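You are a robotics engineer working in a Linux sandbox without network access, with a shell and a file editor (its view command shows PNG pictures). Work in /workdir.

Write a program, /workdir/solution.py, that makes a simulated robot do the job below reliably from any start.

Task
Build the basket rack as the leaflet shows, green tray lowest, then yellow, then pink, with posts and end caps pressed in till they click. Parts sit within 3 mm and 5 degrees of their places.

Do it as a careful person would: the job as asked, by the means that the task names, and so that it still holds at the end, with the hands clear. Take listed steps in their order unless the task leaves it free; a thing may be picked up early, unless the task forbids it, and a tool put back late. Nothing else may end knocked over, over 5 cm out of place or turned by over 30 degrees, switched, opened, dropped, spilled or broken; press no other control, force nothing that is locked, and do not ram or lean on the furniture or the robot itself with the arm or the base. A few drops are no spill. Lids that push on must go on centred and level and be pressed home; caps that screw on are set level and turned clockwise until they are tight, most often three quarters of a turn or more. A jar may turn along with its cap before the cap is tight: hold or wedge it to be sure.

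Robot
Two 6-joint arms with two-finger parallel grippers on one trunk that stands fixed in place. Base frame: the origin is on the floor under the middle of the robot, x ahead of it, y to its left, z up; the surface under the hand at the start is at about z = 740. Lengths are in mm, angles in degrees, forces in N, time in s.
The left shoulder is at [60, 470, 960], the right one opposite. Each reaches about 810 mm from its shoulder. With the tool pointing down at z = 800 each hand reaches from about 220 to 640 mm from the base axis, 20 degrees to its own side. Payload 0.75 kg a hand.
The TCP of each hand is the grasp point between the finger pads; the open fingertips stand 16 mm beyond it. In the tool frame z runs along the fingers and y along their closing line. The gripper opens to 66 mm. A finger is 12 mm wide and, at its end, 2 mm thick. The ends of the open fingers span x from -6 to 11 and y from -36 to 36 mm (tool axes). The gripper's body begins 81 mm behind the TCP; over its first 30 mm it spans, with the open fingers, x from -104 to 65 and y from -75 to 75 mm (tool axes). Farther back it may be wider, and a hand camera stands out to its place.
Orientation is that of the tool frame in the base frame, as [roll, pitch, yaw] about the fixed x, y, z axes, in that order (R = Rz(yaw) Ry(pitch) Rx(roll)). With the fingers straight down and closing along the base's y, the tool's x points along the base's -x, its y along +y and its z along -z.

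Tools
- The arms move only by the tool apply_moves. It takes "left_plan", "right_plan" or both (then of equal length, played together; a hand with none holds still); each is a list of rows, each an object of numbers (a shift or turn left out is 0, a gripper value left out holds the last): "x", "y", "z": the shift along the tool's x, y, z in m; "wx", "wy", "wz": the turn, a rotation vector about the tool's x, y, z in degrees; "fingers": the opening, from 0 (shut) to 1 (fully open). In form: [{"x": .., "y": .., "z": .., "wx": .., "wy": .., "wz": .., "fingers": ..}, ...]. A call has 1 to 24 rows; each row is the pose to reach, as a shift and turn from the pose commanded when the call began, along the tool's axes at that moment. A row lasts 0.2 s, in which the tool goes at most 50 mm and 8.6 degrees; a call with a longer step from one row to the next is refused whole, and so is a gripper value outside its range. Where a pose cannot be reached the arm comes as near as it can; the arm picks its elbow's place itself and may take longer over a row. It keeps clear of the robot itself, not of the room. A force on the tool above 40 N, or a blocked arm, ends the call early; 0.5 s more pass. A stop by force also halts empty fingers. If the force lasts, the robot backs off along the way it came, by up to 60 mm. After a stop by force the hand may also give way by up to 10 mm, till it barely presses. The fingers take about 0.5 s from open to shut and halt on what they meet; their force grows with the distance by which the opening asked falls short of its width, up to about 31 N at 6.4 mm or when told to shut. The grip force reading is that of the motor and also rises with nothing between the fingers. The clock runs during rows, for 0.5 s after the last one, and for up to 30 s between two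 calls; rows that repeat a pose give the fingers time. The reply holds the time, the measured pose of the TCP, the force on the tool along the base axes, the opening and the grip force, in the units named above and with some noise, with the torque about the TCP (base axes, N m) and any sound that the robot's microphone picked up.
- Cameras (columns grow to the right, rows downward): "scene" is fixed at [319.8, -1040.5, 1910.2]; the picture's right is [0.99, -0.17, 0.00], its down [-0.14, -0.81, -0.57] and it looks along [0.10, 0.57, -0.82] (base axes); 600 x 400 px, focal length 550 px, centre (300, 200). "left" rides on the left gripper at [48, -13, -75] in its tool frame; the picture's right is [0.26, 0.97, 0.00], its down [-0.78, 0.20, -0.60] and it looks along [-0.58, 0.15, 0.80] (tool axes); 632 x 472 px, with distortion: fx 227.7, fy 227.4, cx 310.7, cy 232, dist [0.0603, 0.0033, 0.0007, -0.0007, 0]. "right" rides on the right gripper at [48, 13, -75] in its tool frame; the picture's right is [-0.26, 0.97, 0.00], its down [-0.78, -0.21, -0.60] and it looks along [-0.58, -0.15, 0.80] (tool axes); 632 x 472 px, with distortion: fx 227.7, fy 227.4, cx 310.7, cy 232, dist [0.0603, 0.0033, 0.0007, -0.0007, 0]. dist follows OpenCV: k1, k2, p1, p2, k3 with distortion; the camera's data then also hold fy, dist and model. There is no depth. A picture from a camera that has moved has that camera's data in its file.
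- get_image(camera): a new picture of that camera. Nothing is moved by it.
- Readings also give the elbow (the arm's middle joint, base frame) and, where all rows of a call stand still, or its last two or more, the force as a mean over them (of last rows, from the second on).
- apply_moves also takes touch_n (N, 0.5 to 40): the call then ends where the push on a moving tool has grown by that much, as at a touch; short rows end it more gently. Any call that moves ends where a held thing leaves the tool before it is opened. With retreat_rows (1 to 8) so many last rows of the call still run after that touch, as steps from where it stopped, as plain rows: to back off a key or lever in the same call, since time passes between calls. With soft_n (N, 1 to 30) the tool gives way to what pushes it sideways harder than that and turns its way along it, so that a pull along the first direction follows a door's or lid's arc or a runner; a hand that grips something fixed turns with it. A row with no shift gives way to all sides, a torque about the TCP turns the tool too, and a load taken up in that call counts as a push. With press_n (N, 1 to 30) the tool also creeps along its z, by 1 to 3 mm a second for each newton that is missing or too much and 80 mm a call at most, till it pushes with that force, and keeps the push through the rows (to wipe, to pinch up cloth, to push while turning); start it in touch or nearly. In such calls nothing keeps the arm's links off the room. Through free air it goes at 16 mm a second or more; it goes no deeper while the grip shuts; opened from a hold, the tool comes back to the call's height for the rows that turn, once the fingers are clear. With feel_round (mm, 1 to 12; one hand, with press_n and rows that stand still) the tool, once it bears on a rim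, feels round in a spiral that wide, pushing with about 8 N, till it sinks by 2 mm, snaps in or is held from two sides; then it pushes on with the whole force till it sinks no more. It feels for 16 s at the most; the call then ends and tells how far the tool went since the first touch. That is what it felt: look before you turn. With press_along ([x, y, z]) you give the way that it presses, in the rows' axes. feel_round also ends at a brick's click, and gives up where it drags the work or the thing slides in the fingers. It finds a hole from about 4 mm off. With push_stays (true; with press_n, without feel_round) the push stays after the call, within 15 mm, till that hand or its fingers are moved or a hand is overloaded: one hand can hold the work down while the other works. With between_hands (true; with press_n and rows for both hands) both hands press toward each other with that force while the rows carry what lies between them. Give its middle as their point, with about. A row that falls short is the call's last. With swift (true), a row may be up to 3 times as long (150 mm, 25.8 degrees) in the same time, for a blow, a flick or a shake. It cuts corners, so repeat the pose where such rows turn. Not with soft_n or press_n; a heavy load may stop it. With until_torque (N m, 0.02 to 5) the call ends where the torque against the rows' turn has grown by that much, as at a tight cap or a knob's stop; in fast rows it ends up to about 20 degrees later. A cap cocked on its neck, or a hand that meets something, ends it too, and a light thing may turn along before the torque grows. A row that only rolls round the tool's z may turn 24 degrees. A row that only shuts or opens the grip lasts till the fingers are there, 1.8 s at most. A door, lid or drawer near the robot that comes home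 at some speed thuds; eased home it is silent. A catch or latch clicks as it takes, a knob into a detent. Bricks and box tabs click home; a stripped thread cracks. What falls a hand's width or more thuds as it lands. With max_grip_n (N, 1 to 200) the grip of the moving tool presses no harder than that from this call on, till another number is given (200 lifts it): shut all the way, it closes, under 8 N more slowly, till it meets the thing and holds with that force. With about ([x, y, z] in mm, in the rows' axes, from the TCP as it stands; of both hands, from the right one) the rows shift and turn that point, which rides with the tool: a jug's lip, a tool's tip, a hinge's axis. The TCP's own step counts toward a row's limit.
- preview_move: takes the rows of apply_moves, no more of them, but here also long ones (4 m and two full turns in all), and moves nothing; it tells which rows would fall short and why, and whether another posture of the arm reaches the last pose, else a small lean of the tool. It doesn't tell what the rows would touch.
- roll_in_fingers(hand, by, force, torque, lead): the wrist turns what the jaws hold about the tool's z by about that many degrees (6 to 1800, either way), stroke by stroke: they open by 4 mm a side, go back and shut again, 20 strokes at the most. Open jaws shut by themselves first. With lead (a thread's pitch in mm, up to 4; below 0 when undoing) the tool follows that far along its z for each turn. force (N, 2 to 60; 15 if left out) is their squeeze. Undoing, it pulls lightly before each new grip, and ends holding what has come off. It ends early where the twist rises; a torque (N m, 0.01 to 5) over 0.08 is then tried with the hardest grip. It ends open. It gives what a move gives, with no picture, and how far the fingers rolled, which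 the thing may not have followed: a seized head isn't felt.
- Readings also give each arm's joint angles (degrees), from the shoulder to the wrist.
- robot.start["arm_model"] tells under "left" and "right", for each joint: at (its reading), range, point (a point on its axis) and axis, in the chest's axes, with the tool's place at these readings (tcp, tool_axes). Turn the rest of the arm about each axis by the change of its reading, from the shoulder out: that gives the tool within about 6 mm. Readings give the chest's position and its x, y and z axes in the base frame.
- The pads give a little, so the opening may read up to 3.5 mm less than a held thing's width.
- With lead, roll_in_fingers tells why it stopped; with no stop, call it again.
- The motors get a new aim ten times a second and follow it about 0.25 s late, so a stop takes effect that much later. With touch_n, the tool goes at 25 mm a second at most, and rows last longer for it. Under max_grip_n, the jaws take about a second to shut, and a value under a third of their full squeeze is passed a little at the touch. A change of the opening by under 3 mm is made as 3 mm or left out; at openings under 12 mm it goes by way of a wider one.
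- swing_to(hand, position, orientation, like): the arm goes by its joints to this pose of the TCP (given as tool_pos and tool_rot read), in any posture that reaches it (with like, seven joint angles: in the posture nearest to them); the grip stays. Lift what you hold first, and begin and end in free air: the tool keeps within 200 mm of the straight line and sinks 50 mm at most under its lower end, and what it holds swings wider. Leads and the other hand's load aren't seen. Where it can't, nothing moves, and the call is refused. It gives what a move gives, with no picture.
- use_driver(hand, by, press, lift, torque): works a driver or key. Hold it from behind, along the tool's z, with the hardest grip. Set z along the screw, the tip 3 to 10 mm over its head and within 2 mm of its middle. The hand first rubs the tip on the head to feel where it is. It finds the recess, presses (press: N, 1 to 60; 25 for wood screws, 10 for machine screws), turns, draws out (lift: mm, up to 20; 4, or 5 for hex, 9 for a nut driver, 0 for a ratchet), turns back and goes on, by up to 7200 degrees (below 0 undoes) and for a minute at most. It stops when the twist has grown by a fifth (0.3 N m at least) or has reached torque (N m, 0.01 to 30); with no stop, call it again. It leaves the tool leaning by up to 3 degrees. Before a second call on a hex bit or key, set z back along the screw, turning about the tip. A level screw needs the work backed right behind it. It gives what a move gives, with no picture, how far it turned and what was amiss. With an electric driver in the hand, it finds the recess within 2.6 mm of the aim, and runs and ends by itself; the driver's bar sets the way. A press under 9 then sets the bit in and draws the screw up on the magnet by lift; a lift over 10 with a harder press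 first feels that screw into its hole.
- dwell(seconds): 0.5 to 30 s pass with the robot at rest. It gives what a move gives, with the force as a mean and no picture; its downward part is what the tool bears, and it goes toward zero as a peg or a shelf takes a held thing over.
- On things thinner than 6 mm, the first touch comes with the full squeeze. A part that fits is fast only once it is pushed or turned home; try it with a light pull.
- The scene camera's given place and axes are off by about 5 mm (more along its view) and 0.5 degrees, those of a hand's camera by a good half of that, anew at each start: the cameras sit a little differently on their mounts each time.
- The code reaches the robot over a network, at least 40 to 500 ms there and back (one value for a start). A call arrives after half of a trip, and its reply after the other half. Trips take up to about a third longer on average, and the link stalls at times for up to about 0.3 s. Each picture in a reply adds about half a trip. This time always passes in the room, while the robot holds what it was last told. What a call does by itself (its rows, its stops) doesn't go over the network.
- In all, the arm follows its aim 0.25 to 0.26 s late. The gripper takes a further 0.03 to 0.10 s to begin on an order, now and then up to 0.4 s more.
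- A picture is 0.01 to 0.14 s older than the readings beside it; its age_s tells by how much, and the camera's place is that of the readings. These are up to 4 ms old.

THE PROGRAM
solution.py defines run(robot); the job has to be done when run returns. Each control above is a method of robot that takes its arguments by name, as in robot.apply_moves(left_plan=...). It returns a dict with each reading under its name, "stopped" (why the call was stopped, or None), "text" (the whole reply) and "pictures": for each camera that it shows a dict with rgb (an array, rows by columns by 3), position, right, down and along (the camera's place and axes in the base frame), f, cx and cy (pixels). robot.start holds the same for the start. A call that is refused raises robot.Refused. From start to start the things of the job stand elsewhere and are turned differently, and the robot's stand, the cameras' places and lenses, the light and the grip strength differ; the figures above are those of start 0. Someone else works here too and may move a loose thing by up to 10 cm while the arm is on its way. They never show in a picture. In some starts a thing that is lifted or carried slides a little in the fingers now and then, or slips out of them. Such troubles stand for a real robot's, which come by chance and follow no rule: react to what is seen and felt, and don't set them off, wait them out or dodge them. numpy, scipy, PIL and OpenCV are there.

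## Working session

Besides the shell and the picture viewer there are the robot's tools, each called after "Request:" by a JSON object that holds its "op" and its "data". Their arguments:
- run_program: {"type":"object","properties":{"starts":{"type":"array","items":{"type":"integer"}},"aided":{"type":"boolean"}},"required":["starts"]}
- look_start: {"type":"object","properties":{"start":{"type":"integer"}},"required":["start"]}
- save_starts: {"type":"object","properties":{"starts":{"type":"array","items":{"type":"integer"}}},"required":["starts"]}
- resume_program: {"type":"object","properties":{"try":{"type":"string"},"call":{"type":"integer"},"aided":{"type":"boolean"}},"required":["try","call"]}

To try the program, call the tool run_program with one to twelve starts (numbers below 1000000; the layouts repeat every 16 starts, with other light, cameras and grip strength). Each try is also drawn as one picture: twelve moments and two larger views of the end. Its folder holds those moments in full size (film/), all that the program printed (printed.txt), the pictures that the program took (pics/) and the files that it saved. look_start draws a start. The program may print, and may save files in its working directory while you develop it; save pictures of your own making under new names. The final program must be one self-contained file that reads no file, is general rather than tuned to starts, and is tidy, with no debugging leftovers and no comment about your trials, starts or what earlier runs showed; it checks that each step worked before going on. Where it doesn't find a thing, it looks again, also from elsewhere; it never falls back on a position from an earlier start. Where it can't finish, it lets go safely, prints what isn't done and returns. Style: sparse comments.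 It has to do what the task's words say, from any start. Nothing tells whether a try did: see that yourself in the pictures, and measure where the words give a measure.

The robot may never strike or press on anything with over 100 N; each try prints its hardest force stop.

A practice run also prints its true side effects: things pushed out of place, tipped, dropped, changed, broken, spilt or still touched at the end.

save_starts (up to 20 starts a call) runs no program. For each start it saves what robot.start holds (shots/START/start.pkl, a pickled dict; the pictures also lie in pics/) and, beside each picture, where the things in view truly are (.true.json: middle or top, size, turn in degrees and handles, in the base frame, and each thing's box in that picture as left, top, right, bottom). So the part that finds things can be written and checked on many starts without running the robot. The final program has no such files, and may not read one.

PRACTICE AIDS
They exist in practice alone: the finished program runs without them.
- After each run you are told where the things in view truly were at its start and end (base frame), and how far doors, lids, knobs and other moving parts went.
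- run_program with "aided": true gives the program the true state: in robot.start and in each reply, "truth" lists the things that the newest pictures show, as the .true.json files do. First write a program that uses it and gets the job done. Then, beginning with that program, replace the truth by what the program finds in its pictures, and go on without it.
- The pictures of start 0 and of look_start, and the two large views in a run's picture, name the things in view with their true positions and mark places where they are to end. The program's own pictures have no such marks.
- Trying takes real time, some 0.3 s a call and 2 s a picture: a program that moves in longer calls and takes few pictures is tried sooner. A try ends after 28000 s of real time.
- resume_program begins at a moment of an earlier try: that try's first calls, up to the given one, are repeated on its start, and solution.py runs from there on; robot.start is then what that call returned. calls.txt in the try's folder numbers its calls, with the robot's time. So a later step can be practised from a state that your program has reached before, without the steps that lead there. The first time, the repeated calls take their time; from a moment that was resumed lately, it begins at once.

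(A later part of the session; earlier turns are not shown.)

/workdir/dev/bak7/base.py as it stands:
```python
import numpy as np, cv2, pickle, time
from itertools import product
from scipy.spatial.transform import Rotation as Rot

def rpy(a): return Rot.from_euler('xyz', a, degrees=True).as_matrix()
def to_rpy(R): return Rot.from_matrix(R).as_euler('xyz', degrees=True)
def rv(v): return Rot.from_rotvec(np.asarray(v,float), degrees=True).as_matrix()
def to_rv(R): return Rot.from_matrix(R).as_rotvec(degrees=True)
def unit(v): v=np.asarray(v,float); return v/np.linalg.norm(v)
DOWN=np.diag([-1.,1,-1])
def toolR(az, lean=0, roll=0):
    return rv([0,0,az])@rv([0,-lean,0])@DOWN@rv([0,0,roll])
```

```bash
cd /workdir; cat dev/job.py
```

```text
'# The job'
'# Survey poses: x, y, z, bearing, lean, roll.'
TOUR={'right':[(420,-620,950,0,-22,0),(420,-470,950,10,-22,0),(500,-400,930,-25,-8,0),(410,-310,940,0,-22,0),(390,-170,930,20,-18,0),(490,-230,930,45,0,0),
               (530,-170,930,5,28,0),(540,-270,930,85,30,0),(560,-200,930,45,40,150),(530,-40,930,50,40,150),(480,0,930,55,20,0)],
      'left':[(410,260,950,0,-22,0),(380,120,930,-15,-18,0),(490,190,930,15,-3,0),(540,250,930,-85,30,0),(490,30,930,-45,15,0),
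              (560,160,930,-45,40,-150),(470,-60,920,-55,38,-150),(420,0,920,-45,18,0)]}
class Job(World):
    """Carries out the moves. busy is the arm at work, held its part, carried its tray, focus the place to look at after a fault."""
    def __init__(s,robot):
        s.bot=Bot(robot); super().__init__([s.bot.arm['right'],s.bot.arm['left']])
        s.busy=s.arms[0]; s.held=s.carried=s.focus=s.intent=None; s.dice=np.random.default_rng(0); s.parked=set(); s.lost=0; s.strayed=set(); s.retry=False; s.rest=None
    def other(s,arm): return s.arms[arm is s.arms[0]]
    def other_solids(s,arm): return arm_solids(s.other(arm),s.other(arm).q)
    def load(s,arm):
        if s.held and arm is s.busy: return skin_of(s.held.kind,s.held.o,s.held.a)
    def travel(s,arm,q,w=None):
        way=route(arm,s.room(extra=s.other_solids(arm)),arm.q,q,max(w or 0,arm.width),s.load(arm))
        if not way: raise Fault('no clear way')
        s.parked.discard(arm); arm.follow(way,w and min(1,w/66),False)
    def park(s,arm):
        if arm not in s.parked:
            s.travel(arm,ik(arm.h,[300,SH[arm.h][1]*1.1,1050],DOWN)); s.parked.add(arm)
    def go(s,arm,q,w=None):
        s.park(s.other(arm))
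        if not s.held: s.busy=arm
        s.travel(arm,q,w)

    def survey(s):
        views=[]
        for arm in s.arms:
            own=[]
            for pose in TOUR[arm.h]:
                s.go(arm,ik(arm.h,np.array(pose[:3],float),toolR(*pose[3:]))); own.append(arm.look())
            arm.wood=wood_tone(own); views+=own
            for v in own: v.kinds=kinds(v,arm.wood)
        s.study(views)
    def study(s,views):
        """Calibrates the arms on the trays and maps the table."""
        trays=np.array([rough_tray(views,c)[1] for c in COLOURS])
        for sure,margin in ((40,4),(8,1.5)):
            seen=[(v,k,find_grid(v,COLOURS[k],*flat(t),sure)) for v in views for k,t in enumerate(trays) if np.hypot(*(v.p[:2]-t[:2]))<420]
            seen=[(v,k,g['R'].T@(v.p-g['p']),g['R'].T@v.R) for v,k,g in seen if g and g['n']>45 and g['margin']>margin]
            trays=s.bot.calibrate(seen,trays)
            for v in views: s.bot.arm[v.hand].place(v)
        note('cal',trays.ravel())
        s.trays={c:flat(t) for c,t in zip(COLOURS,trays)}; s.edges,s.leaflet,s.holders=furniture(views)
        s.strayed={c for k,c in enumerate(COLOURS) if not any(sighting[1]==k for sighting in seen)}; s.update_parts(views); s.focus=s.trays['green'][0]
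    def update_parts(s,views,centre=None):
        """Brings the loose parts up to date, on the whole table or round a centre."""
        near,right,left=s.edges; free=(MAPX>near)&(MAPY>right)&(MAPY<left)&(MAPX<900); cells=np.stack([MAPX,MAPY],-1)
        if s.leaflet is not None: u,w=local(s.leaflet,MAPX,MAPY); free&=(u<-10)|(abs(w)>300)
        away=np.zeros(free.shape) if centre is None else np.hypot(MAPX-centre[0],MAPY-centre[1])
        free&=away<240; seen=lambda z:cv2.erode((top_map(views,z+11,['white'])[1]>.15).astype(np.uint8),np.ones((15,15),np.uint8))>0
        standing=[] if centre is None else s.check_sockets(views); floors=[]; upright=np.ones(free.shape,bool) if s.leaflet is None else (u<-130)|(abs(w)>300)
        for v in views:
            for part in s.fitted()+standing: v.hide(part.shape,part.o,UP)
        for n,(p,R) in enumerate(s.trays[c] for c in COLOURS):
            gap=rect_gap(plan_of(p,R),cells,(128,76)); inside=gap==0; free&=~inside; upright&=gap>20
            if n>=s.top and centre is not None: floors.append((p[2]+GRID_Z,inside&(away<240)))
        cell=lambda p:tuple(np.clip((p.c[:2]-cells[0,0])//2,0,np.array(free.shape)-1).astype(int))
        for z,area in [(TABLE,free)]+floors:
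            area=area&seen(z)
            if not area.any(): continue
            sure=area&(away<170); found=[p for p in find_parts(views,area,upright,z,centre is not None) if sure[cell(p)]]
            s.loose=found+[p for p in s.loose if not sure[cell(p)] and all(np.linalg.norm(p.c-f.c)>15 for f in found)]
        s.loose+=standing; note('parts',sum(p.kind=='post' for p in s.loose),sum(p.kind=='cap' for p in s.loose))
    def check_sockets(s,views):
        """The parts that stand loose in the rack's open sockets."""
        out=[]
        for k in s.vacant():
            H=s.socket(k); part=s.lodger(k); s.loose=[p for p in s.loose if p is not part]
            if len(seen_in(views,H))>1:
                part=max((Part(s.kind,H-UP*d,UP).refit(views,(1.5,1.5,2),4,floor=H[2]+1) for d in (2,6)),key=lambda p:p.good)
                x,y,z=part.o+part.a*(part.long-8); pale=top_map(views,z,['pale'],np.array([[x]]),np.array([[y]]))[0].item(); note('  socket',k,round(part.good,2),round(pale,2))
                if part.good<.45 or pale<.5: continue
            if part and s.bot.snaps>len(s.seated): s.seated.add((s.top,k))
            elif part: out.append(part)
        return out
    def vantages(s,arm,c,far=(220,),leans=(0,15,30),skip=()):
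        """Costs and postures from which the arm's camera sees a point past the fingers and their load."""
        room=s.room(); sight=s.room(skip); home=bearing(c-SH[arm.h]); load=s.load(arm); out=[]
        for turn in (0,-25,25,-50,50):
            for lean in leans:
                for side in (0,) if load is None else (-.55,.55):
                    for dist in far:
                        R=toolR(home+turn,lean); d=R@unit([-.1,side,1]); q=arm.solve(c-d*dist-R@MOUNT[arm.h][0],R)
                        if q is None or (room.posture(arm,q,66 if load is None else 21,load)<[15,TABLE+105]).any(): continue
                        if sight.gap(c-d*np.arange(60,dist,15)[:,None])>3: out.append((strain(q)+abs(turn)/100+abs(q[5])/150+abs(dist-far[0])/200+ramp(lean,30,55),q))
        return sorted(out,key=lambda t:t[0])
    def look(s,arm):
        v=arm.look()
        if s.held and arm is s.busy: s.check_held(arm,v); p,R=v.tool; v.hide(s.held.shape,p+R@s.held.o,R@s.held.a)
        return v
    def look_round(s,c,n=3):
        """Pictures of a place from a few well-spread points."""
        arms=[s.busy] if s.held else s.arms; views=[]; c=np.array(c,float)
        options=[(cost+(arm is not s.busy)+.5*s.dice.random(),arm,q) for arm in arms for cost,q in s.vantages(arm,c,(220,300,160),(0,15,30,42,52))]
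        while options and len(views)<n:
            crowd=lambda arm,q:sum(3*ramp(np.linalg.norm(fk(arm.h,q)[0]-v.tool[0]),140,0) for v in views)
            _,arm,q=options.pop(int(np.argmin([cost+crowd(arm,q) for cost,arm,q in options])))
            s.go(arm,q,None if s.held else 66); views.append(s.look(arm))
        return views
    def see_tray(s,v,colour,pose=None,sure=4,pivot=(0,0,0)):
        for part in s.fitted():
            if part.o[2]>s.trays[COLOURS[s.top]][0][2]: v.hide(part.shape,part.o,UP)
        n=COLOURS.index(colour); p,R=pose or s.trays[colour]; g=find_grid(v,colour,p,R,sure,pivot,TABLE+n*TIER if n<=s.top and not pose else None)
        if not g: note('  grid',colour,None); return None
        shift=np.linalg.norm(g['p']-p+(g['R']-R)@pivot); note('  grid',colour[0],g['n'],round(g['margin']),round(g['cost']),round(shift,1))
        as_expected=g['n']>24 and shift<5 and g['margin']>1 and g['cost']<18
        if as_expected or trusted(g) and shift<2.5*sure: return g['p'],g['R']
    def confirm_tray(s,v,colour,sure=4):
        pose=s.see_tray(v,colour,sure=sure)
        if not pose: s.strayed.add(colour); raise Fault(f'the {colour} tray is not where it was')
        s.place_tray(colour,*pose)
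    def update_trays(s,views):
        """Brings the trays in view up to date; the next one to go on the rack may be at any height."""
        for n,colour in list(enumerate(COLOURS))[s.top:]:
            heights=[TABLE+n*TIER*(n==s.top)]
            if n==s.top+1: heights=TABLE+np.arange(0,n*TIER+30,27.5)
            old=bearing(s.trays[colour][1][:,0]); found=[]
            for (score,t),z in sorted(((rough_tray(views,colour,z),z) for z in heights),key=lambda t:-t[0][0])[:3]:
                if score>.2 and not found:
                    t[2]=old+(t[2]-old+90)%180-90; found=[g for g in (find_grid(v,colour,*flat(t,z),30) for v in views) if trusted(g)]
            if found: g=max(found,key=lambda g:g['n']); s.place_tray(colour,g['p'],g['R']); s.strayed.discard(colour); note('  tray',colour,g['p'],to_rpy(g['R']))
        s.check_stacked()
    def check_stacked(s):
        if s.top<2 and not s.vacant():
            p,R=s.trays[COLOURS[s.top+1]]; below=flat(s.rack,TABLE+(s.top+1)*TIER); e=(p+FEET@R.T)[:,None]-(below[0]+FEET@below[1].T)
            s.top+=bool((np.abs(e)<[7,7,4.5]).all(2).any(1).all())
    def rescan(s,c):
        rims=[p[2]+44 for p,R in s.trays.values() if rect_gap(plan_of(p,R),c)<25]; c=np.r_[c[:2],max([TABLE]+rims)]
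        views=s.look_round(c); note('rescan',np.array(c),len(views))
        if views: s.update_trays(views); s.update_parts(views,c)
    def search_table(s,everywhere=False):
        """Looks from place to place for as long as a tray or a part is missing."""
        near,right,left=s.edges
        spots=[np.array([near+x,y,TABLE]) for x in (100,290,470) for y in np.linspace(right+120,left-120,5)]
        p,R=flat(s.rack); ring=[(-185,0),(185,0),(-85,135),(85,135),(-85,-135),(85,-135),(0,0)]
        spots=[c for c in spots if rect_gap(s.rack,c)>70]+[p+R@[u,v,0] for u,v in ring]
        beside=[s.trays[colour][0]+Rz(t)[:,0]*100 for colour in s.strayed for t in (180,60,300,120,240,0)]
        for c in beside+sorted(spots,key=lambda c:np.hypot(*(c-s.focus)[:2])):
            if everywhere or s.strayed or s.lacking()>s.lost: s.rescan(c)
        s.lost=s.lacking()
    def lacking(s):
        known=[p.kind for p in s.loose+[s.held] if p]+['cap' if n==2 else 'post' for n,_ in s.seated]
        return max(0,8-known.count('post'))+max(0,4-known.count('cap'))

    def recheck(s,part,views):
        """Measures a loose part anew and tells whether it still lies about as planned."""
        fit=part.refit(views,(3,3,1.5),3,(12,8,5,3,2))
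        if part.kind=='post' and abs(part.a[2])<.7:
            fit=fit.settle(views,trust=.1)
            if fit.good<.7: fit=max(fit,part.settle(views,True,.1),key=lambda p:p.good)
        if part.kind=='cap' and len(views)>1 and (fit.good<.72 or fit.a[2]<.9): fit=fit.tumble(views,.08)
        note('  part',fit.c-part.c,round(fit.good,2),'turned'*bool(fit.a@part.a<0))
        needed=.4 if part.kind=='post' else .58 if len(views)>1 else .3
        if min(fit.good,fit.refit(views[-1:],(1,1,1),1,(3,2)).good+.1)<needed: raise Fault('the part is not where it was')
        fit=fit.level(); same=fit.a@part.a>.97 and np.linalg.norm(fit.c-part.c)<8; part.o,part.a=fit.o,fit.a
        return same
    def take(s,arm,part,g):
        s.focus=part.c; s.intent=arm,grip_pose(part,g); s.go(arm,g['q'],g['w']); views=[arm.look()]
        if not s.recheck(part,views): return False
        p,R=grip_pose(part,g); arm.line(way_in(g,p,R)[1],R); views.append(arm.look())
        if not s.recheck(part,views): return False
        for other in s.loose:
            if other is not part and np.linalg.norm(other.c-part.c)<90:
                fit=other.refit(views,(2,2,1),2)
                if fit.good>.45: other.o,other.a=fit.o,fit.a
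        found=try_grip(arm,s.room([part]),part,g,g['variants'])
        if not found: return False
        g=found[1]; p,R=grip_pose(part,g); pre=way_in(g,p,R)[1]
        arm.servo(p+(pre-p)*.45,R,n=2,fingers=g['w']/66); e=arm.servo(p,R,step=6)
        if np.linalg.norm(e)>4.5: raise Fault('the fingers did not reach the part')
        arm.grip(0); note('  grip',e,arm.width,round(g['gap'],1))
        if not 16<arm.width<24: raise Fault('the grip missed')
        s.held=held_as(part,g); s.loose.remove(part)
        arm.line(arm.pose()[0]+UP*45,R,step=10,free=False)
        return True
    def check_held(s,arm,v):
        """Measures how the held part sits in the fingers."""
        h=s.held; cams=[(v,*arm.eye())]; pivot=-h.o@h.a; c=h.o+pivot*h.a; side=np.cross(h.a,[0,1,0])
        if arm.width<14: raise Fault('the part has left the fingers')
        if h.vague: return
        fit=lambda o,a:fit_round(h.shape,o,a,cams,(2,.7,2),3,pivot,bias=.15); worth=lambda f:f['good']+.5*f['ends']
        best=fit(h.o,h.a)
        if worth(best)<(1.15 if h.kind=='post' else .9):
            note('  held poor',round(best['good'],2),round(best['ends'],2))
            starts=[(c+h.a*d+side*e-rv([0,t,0])@h.a*pivot,rv([0,t,0])@h.a) for d in (0,-5,5,-11,11) for e in (0,-4,4) for t in (0,-10,10)]
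            best=max([best]+[fit(*t) for t in starts],key=lambda f:worth(f)-.05*(f is not best))
            if h.kind=='post':
                back=max((fit(best['o']+best['a']*(h.long+d),-best['a']) for d in (0,7,-7)),key=worth)
                if worth(back)>worth(best)+.15: best=back
        note('  held',best['o']-h.o,round(np.degrees(np.linalg.norm(best['a']-h.a)),1),round(best['good'],2),round(best['ends'],2))
        h.good=best['good']*(best['a']@h.a>.9)
        if h.kind=='cap':
            '# A poor outline says little about the distance from the camera.'
            sight=unit(h.c-arm.eye()[0]); best['o']-=sight*((best['o']-h.o)@sight)*ramp(best['good'],.9,.65)
        if best['good']>.3: h.o,h.a=best['o'],best['a']
    def find_socket(s,v,H):
        """Whether the socket's place is in view, and its middle if its rim was found."""
        f=fit_round(RING,H,UP,[(v,v.p,v.R)],(2,2,.4),.01,reach=(6,4,3,2)); note('  ring',f['o']-H,round(f['good'],2),f['n'])
        return f['n']>11,f['o'] if f['good']>.4 and f['n']>11 else None
    def press(s,arm,most,sink):
        """Pushes straight down, harder and harder, till a snap is heard."""
        q0=arm.qc; p0=arm.pose()[0]; snaps=s.bot.snaps
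        with suppress(Fault):
            for force in range(4,most+1,4):
                arm.lean([-UP*force]*2,q0)
                if s.bot.snaps>snaps or np.linalg.norm(arm.pose()[0]-p0)>sink: break
            note('  press',force,arm.pose()[0]-p0,arm.force); arm.lean([-UP*f for f in (force/2+2,4,4)],q0)
    def rub(s,arm):
        """Stirs a held part on its socket's rim, so that its chamfer can draw it in."""
        side=3 if s.held.kind=='cap' else 1.5
        arm.lean([-UP*3]+[Rz(t)[:,0]*side-UP*6 for t in range(0,720,60)]+[-UP*6,-UP*2],arm.qc)
    def seat(s,arm,sockets):
        """Takes the held part to one of the sockets and presses it home."""
        colour=COLOURS[s.top]; plan=s.plan_socket(arm,s.held,sockets,s.room())[1]
        if not plan: return s.lay(arm,s.other(arm))
        centre=s.trays[colour][0]+UP*GRID_Z; s.focus=centre
        options=s.vantages(arm,centre,(200,250),(0,15,30,42))
        if options: s.go(arm,min(options,key=lambda t:t[0]+np.abs(t[1]-plan[2]).sum()/100)[1])
        v=s.look(arm)
        if options: s.confirm_tray(v,colour)
        plan=s.plan_socket(arm,s.held,sockets,s.room())[1]
        if not plan or s.held.good<.58: return s.lay(arm,s.other(arm))
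        k,R,q=plan; s.intent=arm,(s.socket(k)-R@s.held.o,R); s.go(arm,q); snaps=s.bot.snaps; H=s.insert(arm,k,R)
        if s.bot.snaps==snaps: s.press(arm,28,5)
        p,R=arm.pose(); s.held=None; arm.grip(32); arm.line(p-R[:,2]*38+UP*8,R,step=10,free=False)
        for _ in range(3):
            if s.bot.snaps==snaps: s.press_home(arm,s.standing(arm,H),R)
        if s.bot.snaps==snaps: s.loose.append(s.standing(arm,H)); raise Fault('the part does not click')
        s.seated.add((s.top,k))
    def insert(s,arm,k,R0):
        """Lowers the held part into a socket, trying round about if it misses; returns the socket's place."""
        colour=COLOURS[s.top]; held=s.held; H=s.socket(k); snaps=s.bot.snaps; back=-unit(R0[:,2]*[1,1,0]+1e-9)
        def aim(dz,off=0):
            R=rv(np.degrees(np.cross(R0@held.a,UP)))@R0; return H+UP*dz+off-R@held.o,R
        def error(): p,R=arm.pose(); return p+R@held.o-H
        def measure():
            nonlocal H
            v=s.look(arm); pose=s.see_tray(v,colour)
            if held.good<.45: raise Fault('the part has shifted in the fingers')
            if pose: s.place_tray(colour,*pose)
            shown,ring=s.find_socket(v,s.socket(k))
            if shown and not pose and ring is None: raise Fault('the socket is not where it was')
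            H=s.socket(k) if ring is None else ring
            return shown or pose
        arm.line(*aim(30)); arm.line(*aim(13),step=8); measure()
        for n,off in enumerate([0,back]+[2.3*Rz(t)@back for t in (0,180,60,240,300,120)]):
            arm.line(*aim(5,off),step=6)
            if not measure() and n>1: break
            arm.servo(*aim(4,off),tol=np.array([.9,.9,2]),n=3)
            note('  at',error()); arm.path([aim(dz,off) for dz in (1,-.5,-1.5,-2.5,-5.5)],step=1.5,free=False); note('  in',error(),arm.force)
            if -2.8<=error()[2]<2.5: s.rub(arm); note('  rub',error(),arm.force)
            if error()[2]<-2.8 or s.bot.snaps>snaps: return H
            arm.line(*aim(6),step=4,free=False)
        raise Fault('the part does not enter the socket')
    def standing(s,arm,H):
        v=arm.look(); shape=Part(s.kind,H,UP).shape
        f=fit_round(shape,H-UP*6,UP,[(v,v.p,v.R)],(.7,.7,1.5),3,floor=H[2]+1); note('  stands',f['o']-H,np.degrees(f['a'][:2]),round(f['good'],2))
        if f['good']<.3: raise Fault('the part has left its socket')
        return Part(s.kind,f['o'],f['a'])
    def press_home(s,arm,part,R):
        """Presses a part that stands in its socket on its top, with shut fingers."""
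        corner=TIPS[(TIPS@R[2]).argmin()]; depth=5 if part.kind=='post' else 0; back=arm.pose()[0]
        p=part.o+part.a*part.long+unit(R[:,2]*[1,1,0])*depth*.5-R@corner; above=np.r_[back[:2],p[2]+14]
        arm.line(above,R); arm.grip(0); arm.servo(p+UP*8,R,tol=1,n=3); arm.servo(p+UP*2,R,n=2,step=4); arm.line(p-UP*(depth+1.5),R,step=2,free=False)
        note('  touch',arm.pose()[0]-p,arm.force); s.press(arm,32,8); arm.line(p+UP*14,R,step=6,free=False); arm.line(above,R); arm.grip(32); arm.line(back,R)
    def fetch(s,arm,part,g,k):
        if s.take(arm,part,g): s.seat(arm,[k])
    def relay(s,arm,part,g,taker):
        if s.take(arm,part,g): s.lay(arm,taker)
    def nudge(s,arm,part,way,R):
        s.focus=part.c; arm.mishaps.append((way[2],R)); s.go(arm,arm.solve(way[0],R),0)
        if s.recheck(part,[arm.look()]):
            arm.servo(way[1]+part.c-s.focus,R,n=2); arm.servo(way[2]+part.c-s.focus,R,step=6,n=2); arm.line(way[3],R,step=6,free=False); arm.line(way[4],R,step=10)
            s.rescan(part.c+(way[3]-way[2])*.8)
    def lay(s,arm,taker):
        s.look(arm); plan=next(filter(None,(s.plan_lay(arm,s.held,to)[1] for to in (taker,arm,None))),None)
        if not plan: raise Fault('no place to lay the part')
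        p,R,part=plan; s.focus=part.c; s.intent=arm,(p,R); s.go(arm,arm.solve(p+UP*60,R)); s.look(arm)
        R=rv(np.degrees(np.cross(R@s.held.a,part.a)))@R; p=part.o-R@s.held.o; p[2]=max(p[2]+.3,TABLE+1.5-(jaws(21)@R[2]).min())
        arm.line(p+UP*10,R); arm.servo(p,R,step=4,n=2); s.held=None; s.loose.append(part); arm.grip(32); arm.line(p+UP*60,R,step=10)
        s.recheck(part,[arm.look()])

    def take_tray(s,colour,arm,grip,goal):
        """Drags or carries a tray to a place on the table, or stacks it on the rack."""
        stacking=goal[0][2]>TABLE+50; eye=None; s.intent=arm,grip.tool(*s.trays[colour])
        if stacking:
            eye=s.watch(arm,colour,grip,goal); turn=Rz(180*(goal[1][:,0]@s.trays[COLOURS[s.top]][1][:,0]<0)); p,R=s.trays[COLOURS[s.top]]
            goal=flat(plan_of(p,R@turn),p[2]+TIER+32)
        s.focus=s.trays[colour][0]; way,R=rim_way(grip,s.trays[colour]); s.busy=arm
        (s.travel if stacking else s.go)(arm,arm.solve(way[3],R),grip.w)
        for k in (2,1):
            s.confirm_tray(arm.look(),colour)
            way,R=rim_way(grip,s.trays[colour]); arm.servo(way[k],R,tol=1.5,n=2)
        arm.servo(way[0],R,tol=1,step=7,n=3); arm.grip(0); note('  rim',arm.width,arm.force)
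        if not 3<arm.width<(19 if grip.drag else 15): raise Fault('the grip missed the rim')
        s.rest=s.trays[colour]; s.carried=colour,grip,arm.bias
        if grip.drag: arm.follow(s.plan_haul(arm,colour,grip,s.rest,goal),free=False)
        elif stacking: s.carry(arm,colour,grip,goal); s.lower_on_posts(arm,eye,colour,grip,turn)
        else: s.carry(arm,colour,grip,(goal[0]+UP*20,goal[1])); s.set_down(arm,grip,goal)
        s.let_go(arm)
        s.confirm_tray((eye or arm).look(),colour,15 if grip.drag else 6); note('  put',s.trays[colour][0],to_rpy(s.trays[colour][1]))
        if stacking:
            s.check_stacked()
            if COLOURS[s.top]!=colour: raise Fault('the tray does not sit on the posts')
    def set_down(s,arm,grip,goal):
        arm.line(*grip.tool(goal[0]+UP*8,goal[1]),step=6); arm.line(*grip.tool(*goal),step=4,free=False)
    def put_back(s,arm):
        """Takes the tray back to where it lay, as high as may be, since its far end may hang low."""
        colour,grip,_=s.carried; p,R=grip.tray(*arm.pose()); now=flat(plan_of(p,R),p[2])
        lifts=(120,80,45,10) if np.hypot(*(p-s.rest[0])[:2])>25 else (4,)
        arm.follow(s.plan_haul(arm,colour,grip,now,(s.rest[0]+UP*20,s.rest[1]),lifts),free=False); s.set_down(arm,grip,s.rest)
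    def let_go(s,arm):
        colour,grip,arm.bias=s.carried; pose=grip.tray(*arm.pose()); s.carried=None
        if arm.width<3 and not grip.drag and s.tray_gap(s.rack,plan_of(*pose))>0: pose=flat(plan_of(*pose))
        s.place_tray(colour,*pose); s.focus=pose[0]
        arm.grip(grip.w); p,R=arm.pose(); arm.line(p-R[:,2]*48,R,step=8); arm.line(p-R[:,2]*48+UP*35,R)
    def plan_haul(s,arm,colour,grip,*course):
        Q=haul(arm,s.room([colour],extra=s.other_solids(arm)),grip,*course)[1]
        if Q is None: raise Fault('no clear way for the tray')
        return [arm.exact(*arm.nominal(q),q,2) for q in Q[1:]]
    def check_carried(s,arm,colour,grip):
        v=arm.look(); p,R=grip.tray(*v.tool); c=p+R@grip.pivot
        for droop in (0,8,16,24):
            Rd=R@rv([0,-droop*np.sign(grip.pivot[0]),0]); pose=s.see_tray(v,colour,(c-Rd@grip.pivot,Rd),4,grip.pivot)
            if pose: note('  carried',to_rv(R.T@pose[1])); return grip.adjust(v.tool,pose)
        raise Fault('the tray is not in the hand')
    def carry(s,arm,colour,grip,goal):
        """Takes the gripped tray to the goal in stages, checking each time how it sits in the fingers."""
        arm.gain=.6; s.rest=flat(plan_of(*s.rest),s.rest[0][2]); p,R=grip.tool(*s.rest); arm.line(p+UP*30,R,step=6); s.check_carried(arm,colour,grip)
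        Q=s.plan_haul(arm,colour,grip,(s.rest[0]+UP*30,s.rest[1]),goal)
        for stage in np.array_split(Q,len(Q)//7+1): arm.follow(stage); s.check_carried(arm,colour,grip)
    def watch(s,arm,colour,grip,goal):
        """Sets the other hand where its camera sees the rack's top and the tray that is to come."""
        eye=s.other(arm); top=COLOURS[s.top]; s.focus=s.trays[top][0]
        Q=haul(arm,s.room([colour]),grip,s.trays[colour],goal)[1]; c=goal[0]-UP*75; skin=grip.skin()
        aside=lambda room:all(room.posture(arm,q,12,skin)[0]>=20 for q in Q[::-2])
        options=[q for _,q in s.vantages(eye,c,(300,340,380,420),(42,50,58),[colour]) if aside(Room(arm_solids(eye,q)))]
        if not options: eye=arm; options=[q for _,q in s.vantages(arm,c,(220,300),skip=[colour])]
        if not options: raise Fault('no place to see the rack from')
        s.go(eye,options[0],66); s.confirm_tray(eye.look(),top)
        return eye
    def leg_errors(s,pose,turn):
        p,R=s.trays[COLOURS[s.top]]
        return pose[0]+FEET@pose[1].T-p-(FEET+UP*TIER)@(R@turn).T
    def lower_on_posts(s,arm,eye,colour,grip,turn):
        """The far legs go in first: that end rides on the posts under its own weight till it drops in."""
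        top=COLOURS[s.top]; end=-np.sign(grip.pivot[0]); far=FEET[:,0]*end>0
        def measure(hanging):
            v=eye.look(); p,R=arm.pose(); below=s.see_tray(v,top)
            pose=s.see_tray(v,colour,grip.tray(p,R),7) or s.see_tray(arm.look(),colour,grip.tray(p,R),6,grip.pivot)
            if not pose: raise Fault('the tray is not in the hand')
            if below: s.place_tray(top,*below)
            if hanging: grip.adjust((p,R),pose)
            note('  legs',s.leg_errors(pose,turn)[~far].mean(0),s.leg_errors(pose,turn)[far].mean(0),arm.force); return s.leg_errors(pose,turn)
        def aim(near,away,off=(0,0,0)):
            p,R=s.trays[top]
            return grip.tool(p+R[:,2]*(TIER+(near+away)/2)+off,R@turn@Ry(end*np.degrees((near-away)/252)))
        def stir(near,away,r): return [aim(near,away,Rz(t)[:,0]*r) for t in range(0,720,60)]+[aim(near,away)]
        measure(True)
        for _ in range(5):
            arm.line(*aim(24,20),step=6); measure(True); arm.servo(*aim(20,15),n=3,step=6); measure(True)
            arm.line(*aim(16,1),step=2,free=False)
            for r in (0,1.5,2.5):
                if r: arm.path(stir(16,1,r),step=3,free=False)
                if measure(False)[far,2].max()<7: break
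            else: continue
            arm.path([aim(z,0) for z in (13,11,10,9,6)],step=2,free=False)
            for r in (0,1.5,2.5):
                if r: arm.path(stir(7,0,r)+[aim(6,0)],step=3,free=False)
                if measure(False)[:,2].max()<8.7: break
            else: continue
            arm.line(*aim(-1,-1),step=2,free=False)
            if measure(False)[:,2].max()<5: return
        raise Fault('the legs do not enter the posts')

    def back_off(s):
        """After a fault: frees the hand, unless it still holds a post or cap, and raises it."""
        arm=s.busy
        if s.intent: s.intent[0].mishaps.append(s.intent[1]); s.intent=None
        if s.held and arm.width<14: s.held=None; s.focus=np.r_[arm.pose()[0][:2],TABLE]
        if s.carried:
            s.strayed.add(s.carried[0])
            if arm.width>3 and not s.carried[1].drag:
                with suppress(Fault): s.put_back(arm)
            return s.let_go(arm)
        if not s.held: arm.grip(max(arm.width,30))
        p,R=arm.pose()
        for step in (UP*45,UP*30-R[:,2]*25,-R[:,2]*30):
            if arm.solve(p+step,R) is not None: return arm.line(p+step,R,step=10)
    def step(s):
        """Makes one move, or tells that there is none."""
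        s.search_table(); s.retry=s.held is not None and not s.retry
        if s.held:
            if s.retry and s.held.kind==s.kind: s.seat(s.busy,[k for k in s.far_first() if not s.lodger(k)])
            else: s.lay(s.busy,s.busy)
            return True
        move=not s.strayed and s.next_move()
        if move: getattr(s,move[0])(*move[1:])
        return bool(move)
    def build(s):
        troubled=searched=False
        for _ in range(70):
            try:
                if troubled:
                    troubled=False; s.back_off()
                    if s.focus is not None: s.rescan(s.focus)
                if s.focus is None: s.survey()
                if len(s.seated)==12: return
                if s.step(): searched=False
                elif searched: return
                else: searched=True; s.search_table(True)
            except (Fault,ValueError) as fault: print(f'Trouble: {fault}'); troubled=True
    def finish(s):
        """Puts down whatever a hand still holds and takes both hands clear."""
        for _ in range(3):
            with suppress(Fault):
                if s.held or s.carried: s.back_off()
                if s.held: s.lay(s.busy,None)
        for arm in s.arms:
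            with suppress(Fault): s.park(arm)
    def undone(s):
        left=[]
        for n,colour in enumerate(COLOURS):
            missing=sum((n,k) not in s.seated for k in range(4))
            if n>s.top: left.append(f'the {colour} tray is not on the rack')
            if missing: left.append(f'the {colour} tray lacks {missing} of its '+('end caps' if n==2 else 'posts'))
        if s.bot.snaps<len(s.seated): left.append('a part that had clicked has come loose again')
        return left
def run(robot):
    job=Job(robot)
    try: job.build()
    finally:
        job.finish(); left=job.undone()
        print('Not done: '+'; '.join(left)+'.' if left else 'The rack is built: all posts and end caps have clicked.')
```

```bash
cd /workdir; cat dev/plan.py; cat dev/base.py
```

```text
'# Room, grips and paths'
def block(lo,hi,step):
    G=np.stack(np.meshgrid(*[np.linspace(a,b,int((b-a)/step)+2) for a,b in zip(lo,hi)]),-1).reshape(-1,len(lo))
    return G[((G==lo)|(G==hi)).any(1)]
def finger_points():
    Z=[17.5,14,10,6,2,-3,-9,-16,-24,-33,-44,-55]; at=[-55,-40,-20,0,17.5]; P=[]
    for z in Z:
        x0,x1,t=(np.interp(z,at,f) for f in ([-28,-22,-14,-6.5,-1.5],[27,23,17,11,7.5],[26,23,18,10,2]))
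        P+=[[x,y,z] for x in np.linspace(x0,x1,3 if z<8 else 2) for y in (0,t)]
    return np.array(P)
JAW=finger_points(); TIPS=np.array([[-1.5,0,17.5],[7.5,0,17.5]])
def tube(r,zs,n=10): return np.array([[r*np.cos(t),r*np.sin(t),z] for z in zs for t in np.arange(n)*2*np.pi/n])
BODY={h:np.vstack([block([-27,-75,-100],[20,75,-73],18),block([-20,-50,-73],[20,50,-58],20),block([30,0,-98],[66,26,-72],16)*[1,s,1],
                   block([-110,-21,-135],[-45,21,-83],20),tube(38,range(-120,-250,-20))]) for h,s in (('right',1),('left',-1))}
def jaws(w): J=JAW+[0,w/2,0]; return np.vstack([J,J*[1,-1,1]])
TRAY=[([0,0,4.5],[122,72,4.5])]+[b for s in (-1,1) for b in (([0,80*s,13],[90,8,13]),([131*s,0,22],[9,88,22]),([114*s,76,22],[26,12,22]),([114*s,-76,22],[26,12,22]))]
TRAY_SKIN=np.array([[u,v,z] for z in (0,22,44) for u in np.linspace(-140,140,21) for v in np.linspace(-88,88,13) if z==0 or abs(u)==140 or abs(v)==88])
TRAY_SKIN[(np.abs(TRAY_SKIN[:,:2])==[140,88]).all(1),:2]*=[.97,.955]
SOCKETS=np.array([[u,v,44] for u in (-126.2,126.2) for v in (-73.9,73.9)]); TIER=110.3; FEET=SOCKETS*[1,1,0]
def slab(p,R,c,half,give=0): return p+R@c,R,half,False,give
def rod(c,a,r,long): return c,frame(a),[r,1e3,long/2],True,0
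def solid_of(part): return rod(part.c,part.a,10.5 if part.kind=='post' else 11,part.long)
def skin_of(kind,o,a): return o+tube(10.5,np.linspace(0,85,8) if kind=='post' else (0,10,20),6)@frame(a).T
class Room:
    """Boxes and cylinders that the hand has to keep clear of."""
    def __init__(s,solids): s.c,s.R,s.half,s.round,s.give=[np.array(t) for t in zip(*solids)]; s.size=np.abs(s.R*np.where(s.half>500,s.half[:,:1],s.half)[:,None]).sum(2)
    def gap(s,P,most=20):
        k=((s.c+s.size+most>P.min(0))&(s.c-s.size-most<P.max(0))).all(1)
        if not k.any(): return most
        q=np.abs((P-s.c[k,None])@s.R[k]); r=s.round[k]; q[r,:,0]=np.hypot(q[r,:,0],q[r,:,1]); q-=s.half[k,None]
        d=np.sqrt((np.maximum(q,0)**2).sum(2))+np.minimum(q.max(2),0)
        return min(most,(d.min(1)+s.give[k]).min())
    def hand(s,h,p,R,w,load=None,fingers=True):
        """Least clearance of the hand and its load; the body needs 5 mm more than the fingers."""
        B=BODY[h]@R.T+p; g=min(s.gap(B,25),B[:,2].min()-TABLE)-5
        if fingers and g>-5: g=min(g,s.gap(jaws(w)@R.T+p))
        if load is not None and g>-5: g=min(g,s.gap(load@R.T+p))
        return g
    def posture(s,arm,q,w,load=None):
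        """Least clearance of the whole arm, and the height of its lowest point."""
        p,R=fkx(arm.h,q,arm.x); low=(jaws(w) if load is None else np.vstack([jaws(w),load]))@R[2]
        return np.array([min(s.hand(arm.h,p,R,w,load),s.gap(forearm(arm.h,q),55)-35),low.min()+p[2]])
def forearm(h,q):
    return SH[h]+(Ry(q[1]+A1)[:,2]*L1+np.arange(0,L2+1,30)[:,None]*Ry(q[1]+q[2])[:,2])@Rz(q[0]).T
def arm_solids(arm,q):
    p,R=fkx(arm.h,q,arm.x); F=forearm(arm.h,q)
    return [rod(p-R[:,2]*20,R[:,2],56,76),rod(p-R[:,2]*130,R[:,2],80,145),slab(p,R,[-20,0,-105],[90,25,35]),rod(F.mean(0),unit(F[-1]-F[0]),45,360)]
def raised(arm,q,dz):
    p,R=fkx(arm.h,q,arm.x)
    for pull in (0,.3,.6,1):
        t=arm.solve(p+UP*dz-Rz(q[0])[:,0]*dz*pull,R)
        if t is not None and np.abs(t-q).max()<60: return t
def route(arm,room,start,goal,w,load=None):
    """Joint path that keeps clear and high, save where it leaves the start and nears the goal."""
    ends=[(fk(arm.h,q)[0],room.posture(arm,q,w,load)-[1.5,4]) for q in (start,goal)]; known={}
    def clear(a,b):
        key=a.tobytes()+b.tobytes()
        if key not in known:
            n=int(max(np.abs(b-a)*[1,1,.8,.4,.4,.4])/2)+1
            known[key]=all((room.posture(arm,q,w,load)>=np.min([[16,TABLE+100]]+[g+.2*np.linalg.norm(fk(arm.h,q)[0]-p) for p,g in ends],0)).all()
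                           for q in (a+(b-a)*i/n for i in range(1,n+1)))
        return known[key]
    ups=[[[]]+[[t] for t in (raised(arm,q,dz) for dz in (50,110,190)) if t is not None] for q in (start,goal)]
    drawn=[np.array([q[0],-25,85,0,100,q[5]]) for q in (start,goal)]; dice=np.random.default_rng(0)
    for _ in range(4):
        ways=[[start]+a+mid+b+[goal] for a in ups[0] for b in ups[1] for mid in ([],[np.mean(drawn,0)],drawn)]
        for way in sorted(ways,key=lambda way:np.linalg.norm(np.diff(way,axis=0)*[1,1,1,.4,.4,.2],axis=1).sum()):
            if all(clear(a,b) for a,b in zip(way,way[1:])): return way[1:]
        for up,q in zip(ups,(start,goal)):
            aside=(q+dice.normal(0,1,6)*[10,10,12,15,15,15]-[0,12,0,0,0,0] for _ in range(60))
            up+=[[t] for t in aside if within(t,6) and t[2]<155 and t[4]>11 and (clear(q,t) if q is start else clear(t,q))][:3]
def squeeze(gap): return np.inf if gap<-1.5 else .05*max(0,8-gap)**2
def hold_R(a,r,lean,flip):
    """Tool axes for a round part that is gripped from the side opposite r; lean 0 is from its top."""
    c,s=np.cos(np.radians(lean)),np.sin(np.radians(lean)); z=r*s-a*c; x=(a*s+r*c)*(1 if flip else -1)
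    return np.array([x,[z[1]*x[2]-z[2]*x[1],z[2]*x[0]-z[0]*x[2],z[0]*x[1]-z[1]*x[0]],z]).T
def grip_pose(part,g):
    a=UP if part.kind=='cap' and not g['rise'] else part.a
    r=unit(g['r']-a*(g['r']@a)); R=hold_R(a,r,g['lean'],g['flip']); at=part.c+(g['along']-part.long/2)*a
    if part.kind=='cap': p=at+r*(1 if g['rise'] else g['deep'])-R@TIPS[(TIPS@R.T@a).argmin()]
    elif abs(part.a[2])>.7 and part.kind=='post': p=at-R@[3,0,3]
    else:
        p=at-R@[3,0,8]; p=p+r*(g['deep']-((p+TIPS@R.T-at)@r).max())
    return p+R[:,1]*g.get('aside',0),R
def grip_styles(part):
    """Ways to hold a part, each with the variants that clutter may call for."""
    up,down=part.a[2]>.7,part.a[2]<-.7; ways=[]
    if part.kind=='cap': ways=[(abs(lean-45)/20+4*(not up and not down),lean,8.75 if up else 5,1 if up else 2) for lean in (25,35,45,55,62)]
    elif up: ways=[(abs(lean-45)/20,lean,68 if lean<50 else 60,0) for lean in (25,35,45,55,62)]
    elif down: ways=[(0,130,17,0),(0,140,17,0)]
    for (cost,lean,along,deep),flip,az in product(ways,(0,1),range(0,360,15)):
        yield cost+2*flip,dict(r=Rz(az)[:,0],lean=lean,flip=flip,along=along,deep=deep,rise=False),[(0,34,0),(.5,27,0)]
    if up or down: return
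    for lean in (50,60,68,90,112,128):
        for flip in (0,1):
            for side,deep in ((0,8.5),(0,5.5),(10,6.5),(-10,6.5),(18,4.7),(-18,4.7)):
                for along in ((58,44,70,30) if part.kind=='post' else (8.75,)):
                    cost=2*flip+abs(lean-57)/25+(8.5-deep)*.3+abs(side)/25+abs(along-58)/15*(part.kind=='post')
                    yield cost,dict(r=rv(side*part.a)@-UP,lean=lean,flip=flip,along=along,deep=deep,rise=True),[(0,34,0),(.4,26,0),(1,26,3),(1,26,-3)]
def way_in(g,p,R):
    """Where the hand looks from, and where it starts its last approach."""
    back=-unit(g['r']) if g['rise'] else -R[:,2]
    return p+back*38+UP*(25 if g['rise'] else 35)-unit(R[:,2]*[1,1,0]+1e-9)*15,p+back*38
def try_grip(arm,room,part,g,variants):
    p,R=grip_pose(part,g); look,pre=way_in(g,p,R); Q=[arm.solve(t,R) for t in (p,pre,look,p+UP*45)]
    if any(q is None for q in Q) or np.ptp(Q,axis=0).max()>45: return None
    best=None
    for extra,w,aside in variants:
        if best and extra>=best[0]: break
        t=p+R[:,1]*aside
        if g['rise'] and (jaws(w)@R[2]).min()+t[2]<part.c[2]-9.6: continue
        gap=room.hand(arm.h,t,R,w)
        for s in (t+(pre-p)*.3,pre,look):
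            if gap>-1.5: gap=min(gap,room.hand(arm.h,s,R,w))
        cost=extra+squeeze(gap)
        if cost<(best[0] if best else np.inf): best=cost,dict(g,w=w,aside=aside,gap=gap,q=Q[2])
    return best and (best[0]+max(map(strain,Q[:2]))+arm.regret(p,R),best[1])
def held_as(part,g):
    """The part's pose in the tool frame. A cap on its side that is taken like a ball may turn any way in the fingers."""
    p,R=grip_pose(part,dict(g,aside=0)); vague=not g['rise'] and abs(part.a[2])<=.7; a=UP if vague else part.a
    return Part(part.kind,R.T@(part.c-a*part.long/2-p),R.T@a,vague=vague)
def turns(held,a):
    """Tool axes that point a held part along an axis, all the way round it."""
    R=frame(a)@frame(held.a).T
    return [rv(a*t)@R for t in range(0,360,10)]
def seat_way(held,H,R):
    p=H-R@held.o; back=unit(R[:,2]*[1,1,0]+1e-9)
    return p-UP*SPIGOT,p+UP*14,p+UP*45-back*55,p-R[:,2]*38+UP*8
def blindness(arm,held):
    """Cost of a grip that hides the socket from the hand's camera."""
    p,R=arm.eye(); d=held.o-held.a*5-p; c=d@R; steep=-unit(d)@held.a
    return np.inf if steep<.1 else 2*ramp(abs(c[1])/c[2],.8,.92)+3*ramp(steep,.35,.1)+(held.a[0]>0)
def plan_seat(arm,room,held,H,limit=np.inf):
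    out=[]
    for R in turns(held,UP):
        way=seat_way(held,H,R); q=arm.solve(way[0],R)
        if q is None: continue
        Q=[q]+[arm.solve(p,R) for p in way[1:]]
        if any(t is None for t in Q) or np.ptp(Q,axis=0).max()>60: continue
        out.append((strain(q)+strain(Q[1])*.5+strain(Q[2])*.3+arm.regret(way[0],R),len(out),R,way,Q[2]))
    best=limit,None,None
    for cost,_,R,way,q in sorted(out):
        if cost>=best[0]: break
        gap=room.hand(arm.h,way[0],R,32,fingers=held.kind=='post')
        for p in way[2:]:
            if gap>-1.5: gap=min(gap,room.hand(arm.h,p,R,32))
        if cost+squeeze(gap-3)<best[0]: best=cost+squeeze(gap-3),R,q
    return best
def plan_grip(arm,room,part,then=None,limit=np.inf):
    """Cheapest grip on a part, counting what then(held) asks for the way on."""
    best=limit,None; later={}
    for cost,g,variants in sorted(grip_styles(part),key=lambda t:t[0]):
        if cost>=best[0]: break
        key=g['lean'],g['flip'],g['along'],g['deep']
        if cost+later.get(key,0)>=best[0]: continue
        found=try_grip(arm,room,part,g,variants)
        if not found: continue
        if key not in later: later[key]=then(held_as(part,g)) if then else 0
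        if cost+found[0]+later[key]<best[0]: best=cost+found[0]+later[key],dict(found[1],variants=variants)
    return best
def push_points(part):
    """Directions in which a lying part can be pushed, each with the place to push on."""
    if part.kind=='cap': return [(Rz(t)[:,0],part.c-Rz(t)[:,0]*11) for t in range(0,360,20)]
    a=unit(part.a*[1,1,0]); b=np.cross(UP,a)
    return [(Rz(t)@d,part.c-d*42.5+b*e) for d in (a,-a) for e in (0,7,-7) for t in (0,12,-12)]+[(d,part.c-d*10.5+a*e) for d in (b,-b) for e in (0,25,-25)]
def push_way(R,at,stroke):
    J=jaws(0)@R.T; tip=(TIPS@R.T).mean(0); d=unit(stroke); low=J[J[:,2]<J[:,2].min()+15]
    p=at-tip-d*(((low-tip)@d).max()+6); p[2]=at[2]-5.5-J[:,2].min()
    return [p-R[:,2]*45+UP*20,p-R[:,2]*20,p,p+stroke+d*6,p+stroke-R[:,2]*45]
LOCK=31
class RimGrip:
    """A grip on a tray's rim, as the tray's pose in the tool frame. To lift, the tilted fingers lock against a short wall; to drag, they only pinch."""
    def __init__(s,side,lean,tilt,along=0):
        drag=tilt<LOCK; deep=11 if drag else 33
        edge=np.array([along,-82.5,26] if side%180 else [along,-134.7+2*drag,44.2])
        T=Rz(side+90); X=rv([tilt,0,0]); R=X@toolR(180 if lean>0 else 0,abs(lean)); t=-X[:,2]
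        p=edge-R@[3,0,0]; p=p+R[:,2]*(deep-((p+TIPS@R.T-edge)@t).max())/(R[:,2]@t)
        s.p,s.R,s.drag,s.pivot,s.w=-R.T@p,(T@R).T,drag,T@edge,27 if drag else 30
    def tool(s,p,R): Rt=R@s.R.T; return p-Rt@s.p,Rt
    def tray(s,p,R): return p+R@s.p,R@s.R
    def adjust(s,tool,tray):
        p,R=tool
        if np.linalg.norm(to_rv(s.R.T@R.T@tray[1]))>9: raise Fault('the tray has slid in the fingers')
        s.p,s.R=R.T@(tray[0]-p),R.T@tray[1]
    def skin(s): return TRAY_SKIN@s.R.T+s.p
def rim_way(grip,pose):
    p,R=grip.tool(*pose); return [p,p-R[:,2]*22,p-R[:,2]*48,p-R[:,2]*48+UP*35],R
def rim_cost(arm,room,grip,pose):
    """Cost of coming to a tray's rim or leaving it."""
    way,R=rim_way(grip,pose); Q=[arm.solve(t,R) for t in way]
    if any(q is None for q in Q) or np.ptp(Q,axis=0).max()>50: return np.inf
    return squeeze(min(room.hand(arm.h,t,R,grip.w) for t in way))+max(map(strain,Q[:2]))+arm.regret(way[0],R)
def haul(arm,room,grip,start,goal,lifts=(25,4,60,120)):
    """Cost and joint path that take a held tray, kept level, from start to goal."""
    skin=grip.skin(); a,b=plan_of(*start),plan_of(*goal); b[2]=a[2]+(b[2]-a[2]+180)%360-180; best=np.inf,None
    low=max(start[0][2],goal[0][2]); heights=[low+1] if grip.drag else [max(low+dz,TABLE+40) for dz in lifts]
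    for i,z in enumerate(heights):
        for pull in (0,-20,20,-50,50) if grip.drag else (0,50,110,-50):
            extra=.3*i+abs(pull)/100
            if extra>=best[0]: continue
            corners=[flat(t,z) for t in (a,(a+b)/2-[pull,0,0],b)]
            legs=[arm.trace([grip.tool(*t) for t in leg],20) for leg in ([start,corners[0]],corners,[corners[2],goal])]
            if any(leg is None for leg in legs): continue
            across,down=([room.posture(arm,q,12,skin)[0] for q in leg[1:]] for leg in legs[1:])
            Q=legs[0]+legs[1][1:]+legs[2][1:]; cost=extra+squeeze(min(min(across)-8*(not grip.drag),*down))+.5*max(map(strain,Q))
            if cost<best[0]: best=cost,Q
    return best
"""Builds the basket rack: green tray, four posts, yellow tray, four posts, pink tray, four end caps.

Both hand cameras survey the table, and the trays' grids calibrate the arms. A planner then picks one move at a
time. Each move is checked by camera, and a post or cap counts only once its click is heard.
|Lengths are in mm, angles in degrees, forces in N. A pose is a point p with axes R; a plan pose is (x, y, turn); q stands for an arm's six joint angles.
"""
from contextlib import suppress
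from itertools import product
import cv2
import numpy as np
from scipy.spatial import cKDTree
from scipy.spatial.transform import Rotation
class Fault(Exception):
    """A step did not go as planned."""
'# Geometry'
UP=np.array([0,0,1.]); DOWN=np.diag([-1.,1,-1]); TABLE=740.
def rpy(a): return Rotation.from_euler('xyz', a, degrees=True).as_matrix()
def to_rpy(R): return Rotation.from_matrix(R).as_euler('xyz', degrees=True)
def rv(v): return Rotation.from_rotvec(np.asarray(v,float), degrees=True).as_matrix()
def to_rv(R): return Rotation.from_matrix(R).as_rotvec(degrees=True)
def Rz(a):
    c,s=np.cos(np.radians(a)),np.sin(np.radians(a)); return np.array([[c,-s,0],[s,c,0],[0,0,1]])
def Ry(a):
    c,s=np.cos(np.radians(a)),np.sin(np.radians(a)); return np.array([[c,0,s],[0,1,0],[-s,0,c]])
def toolR(az,lean=0,roll=0):
    """Axes of a tool that points down, leant outward along the bearing az."""
    return Rz(az)@Ry(-lean)@DOWN@Rz(roll)
def unit(v): return np.asarray(v,float)/np.linalg.norm(v)
def ramp(x,a,b): return np.clip((x-a)/(b-a),0,1)
def basis(a):
    e=unit(np.cross(a,UP if abs(a[2])<.9 else [1.,0,0])); return e,np.cross(a,e)
def frame(a): return np.column_stack([*basis(a),a])
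def bearing(d): return np.degrees(np.arctan2(d[1],d[0]))
def flat(t,z=TABLE): return np.array([t[0],t[1],z]),Rz(t[2])
def plan_of(p,R): return np.array([p[0],p[1],bearing(R[:,0])])
def local(t,X,Y):
    c,s=np.cos(np.radians(t[2])),np.sin(np.radians(t[2])); return (X-t[0])*c+(Y-t[1])*s,(Y-t[1])*c-(X-t[0])*s
```

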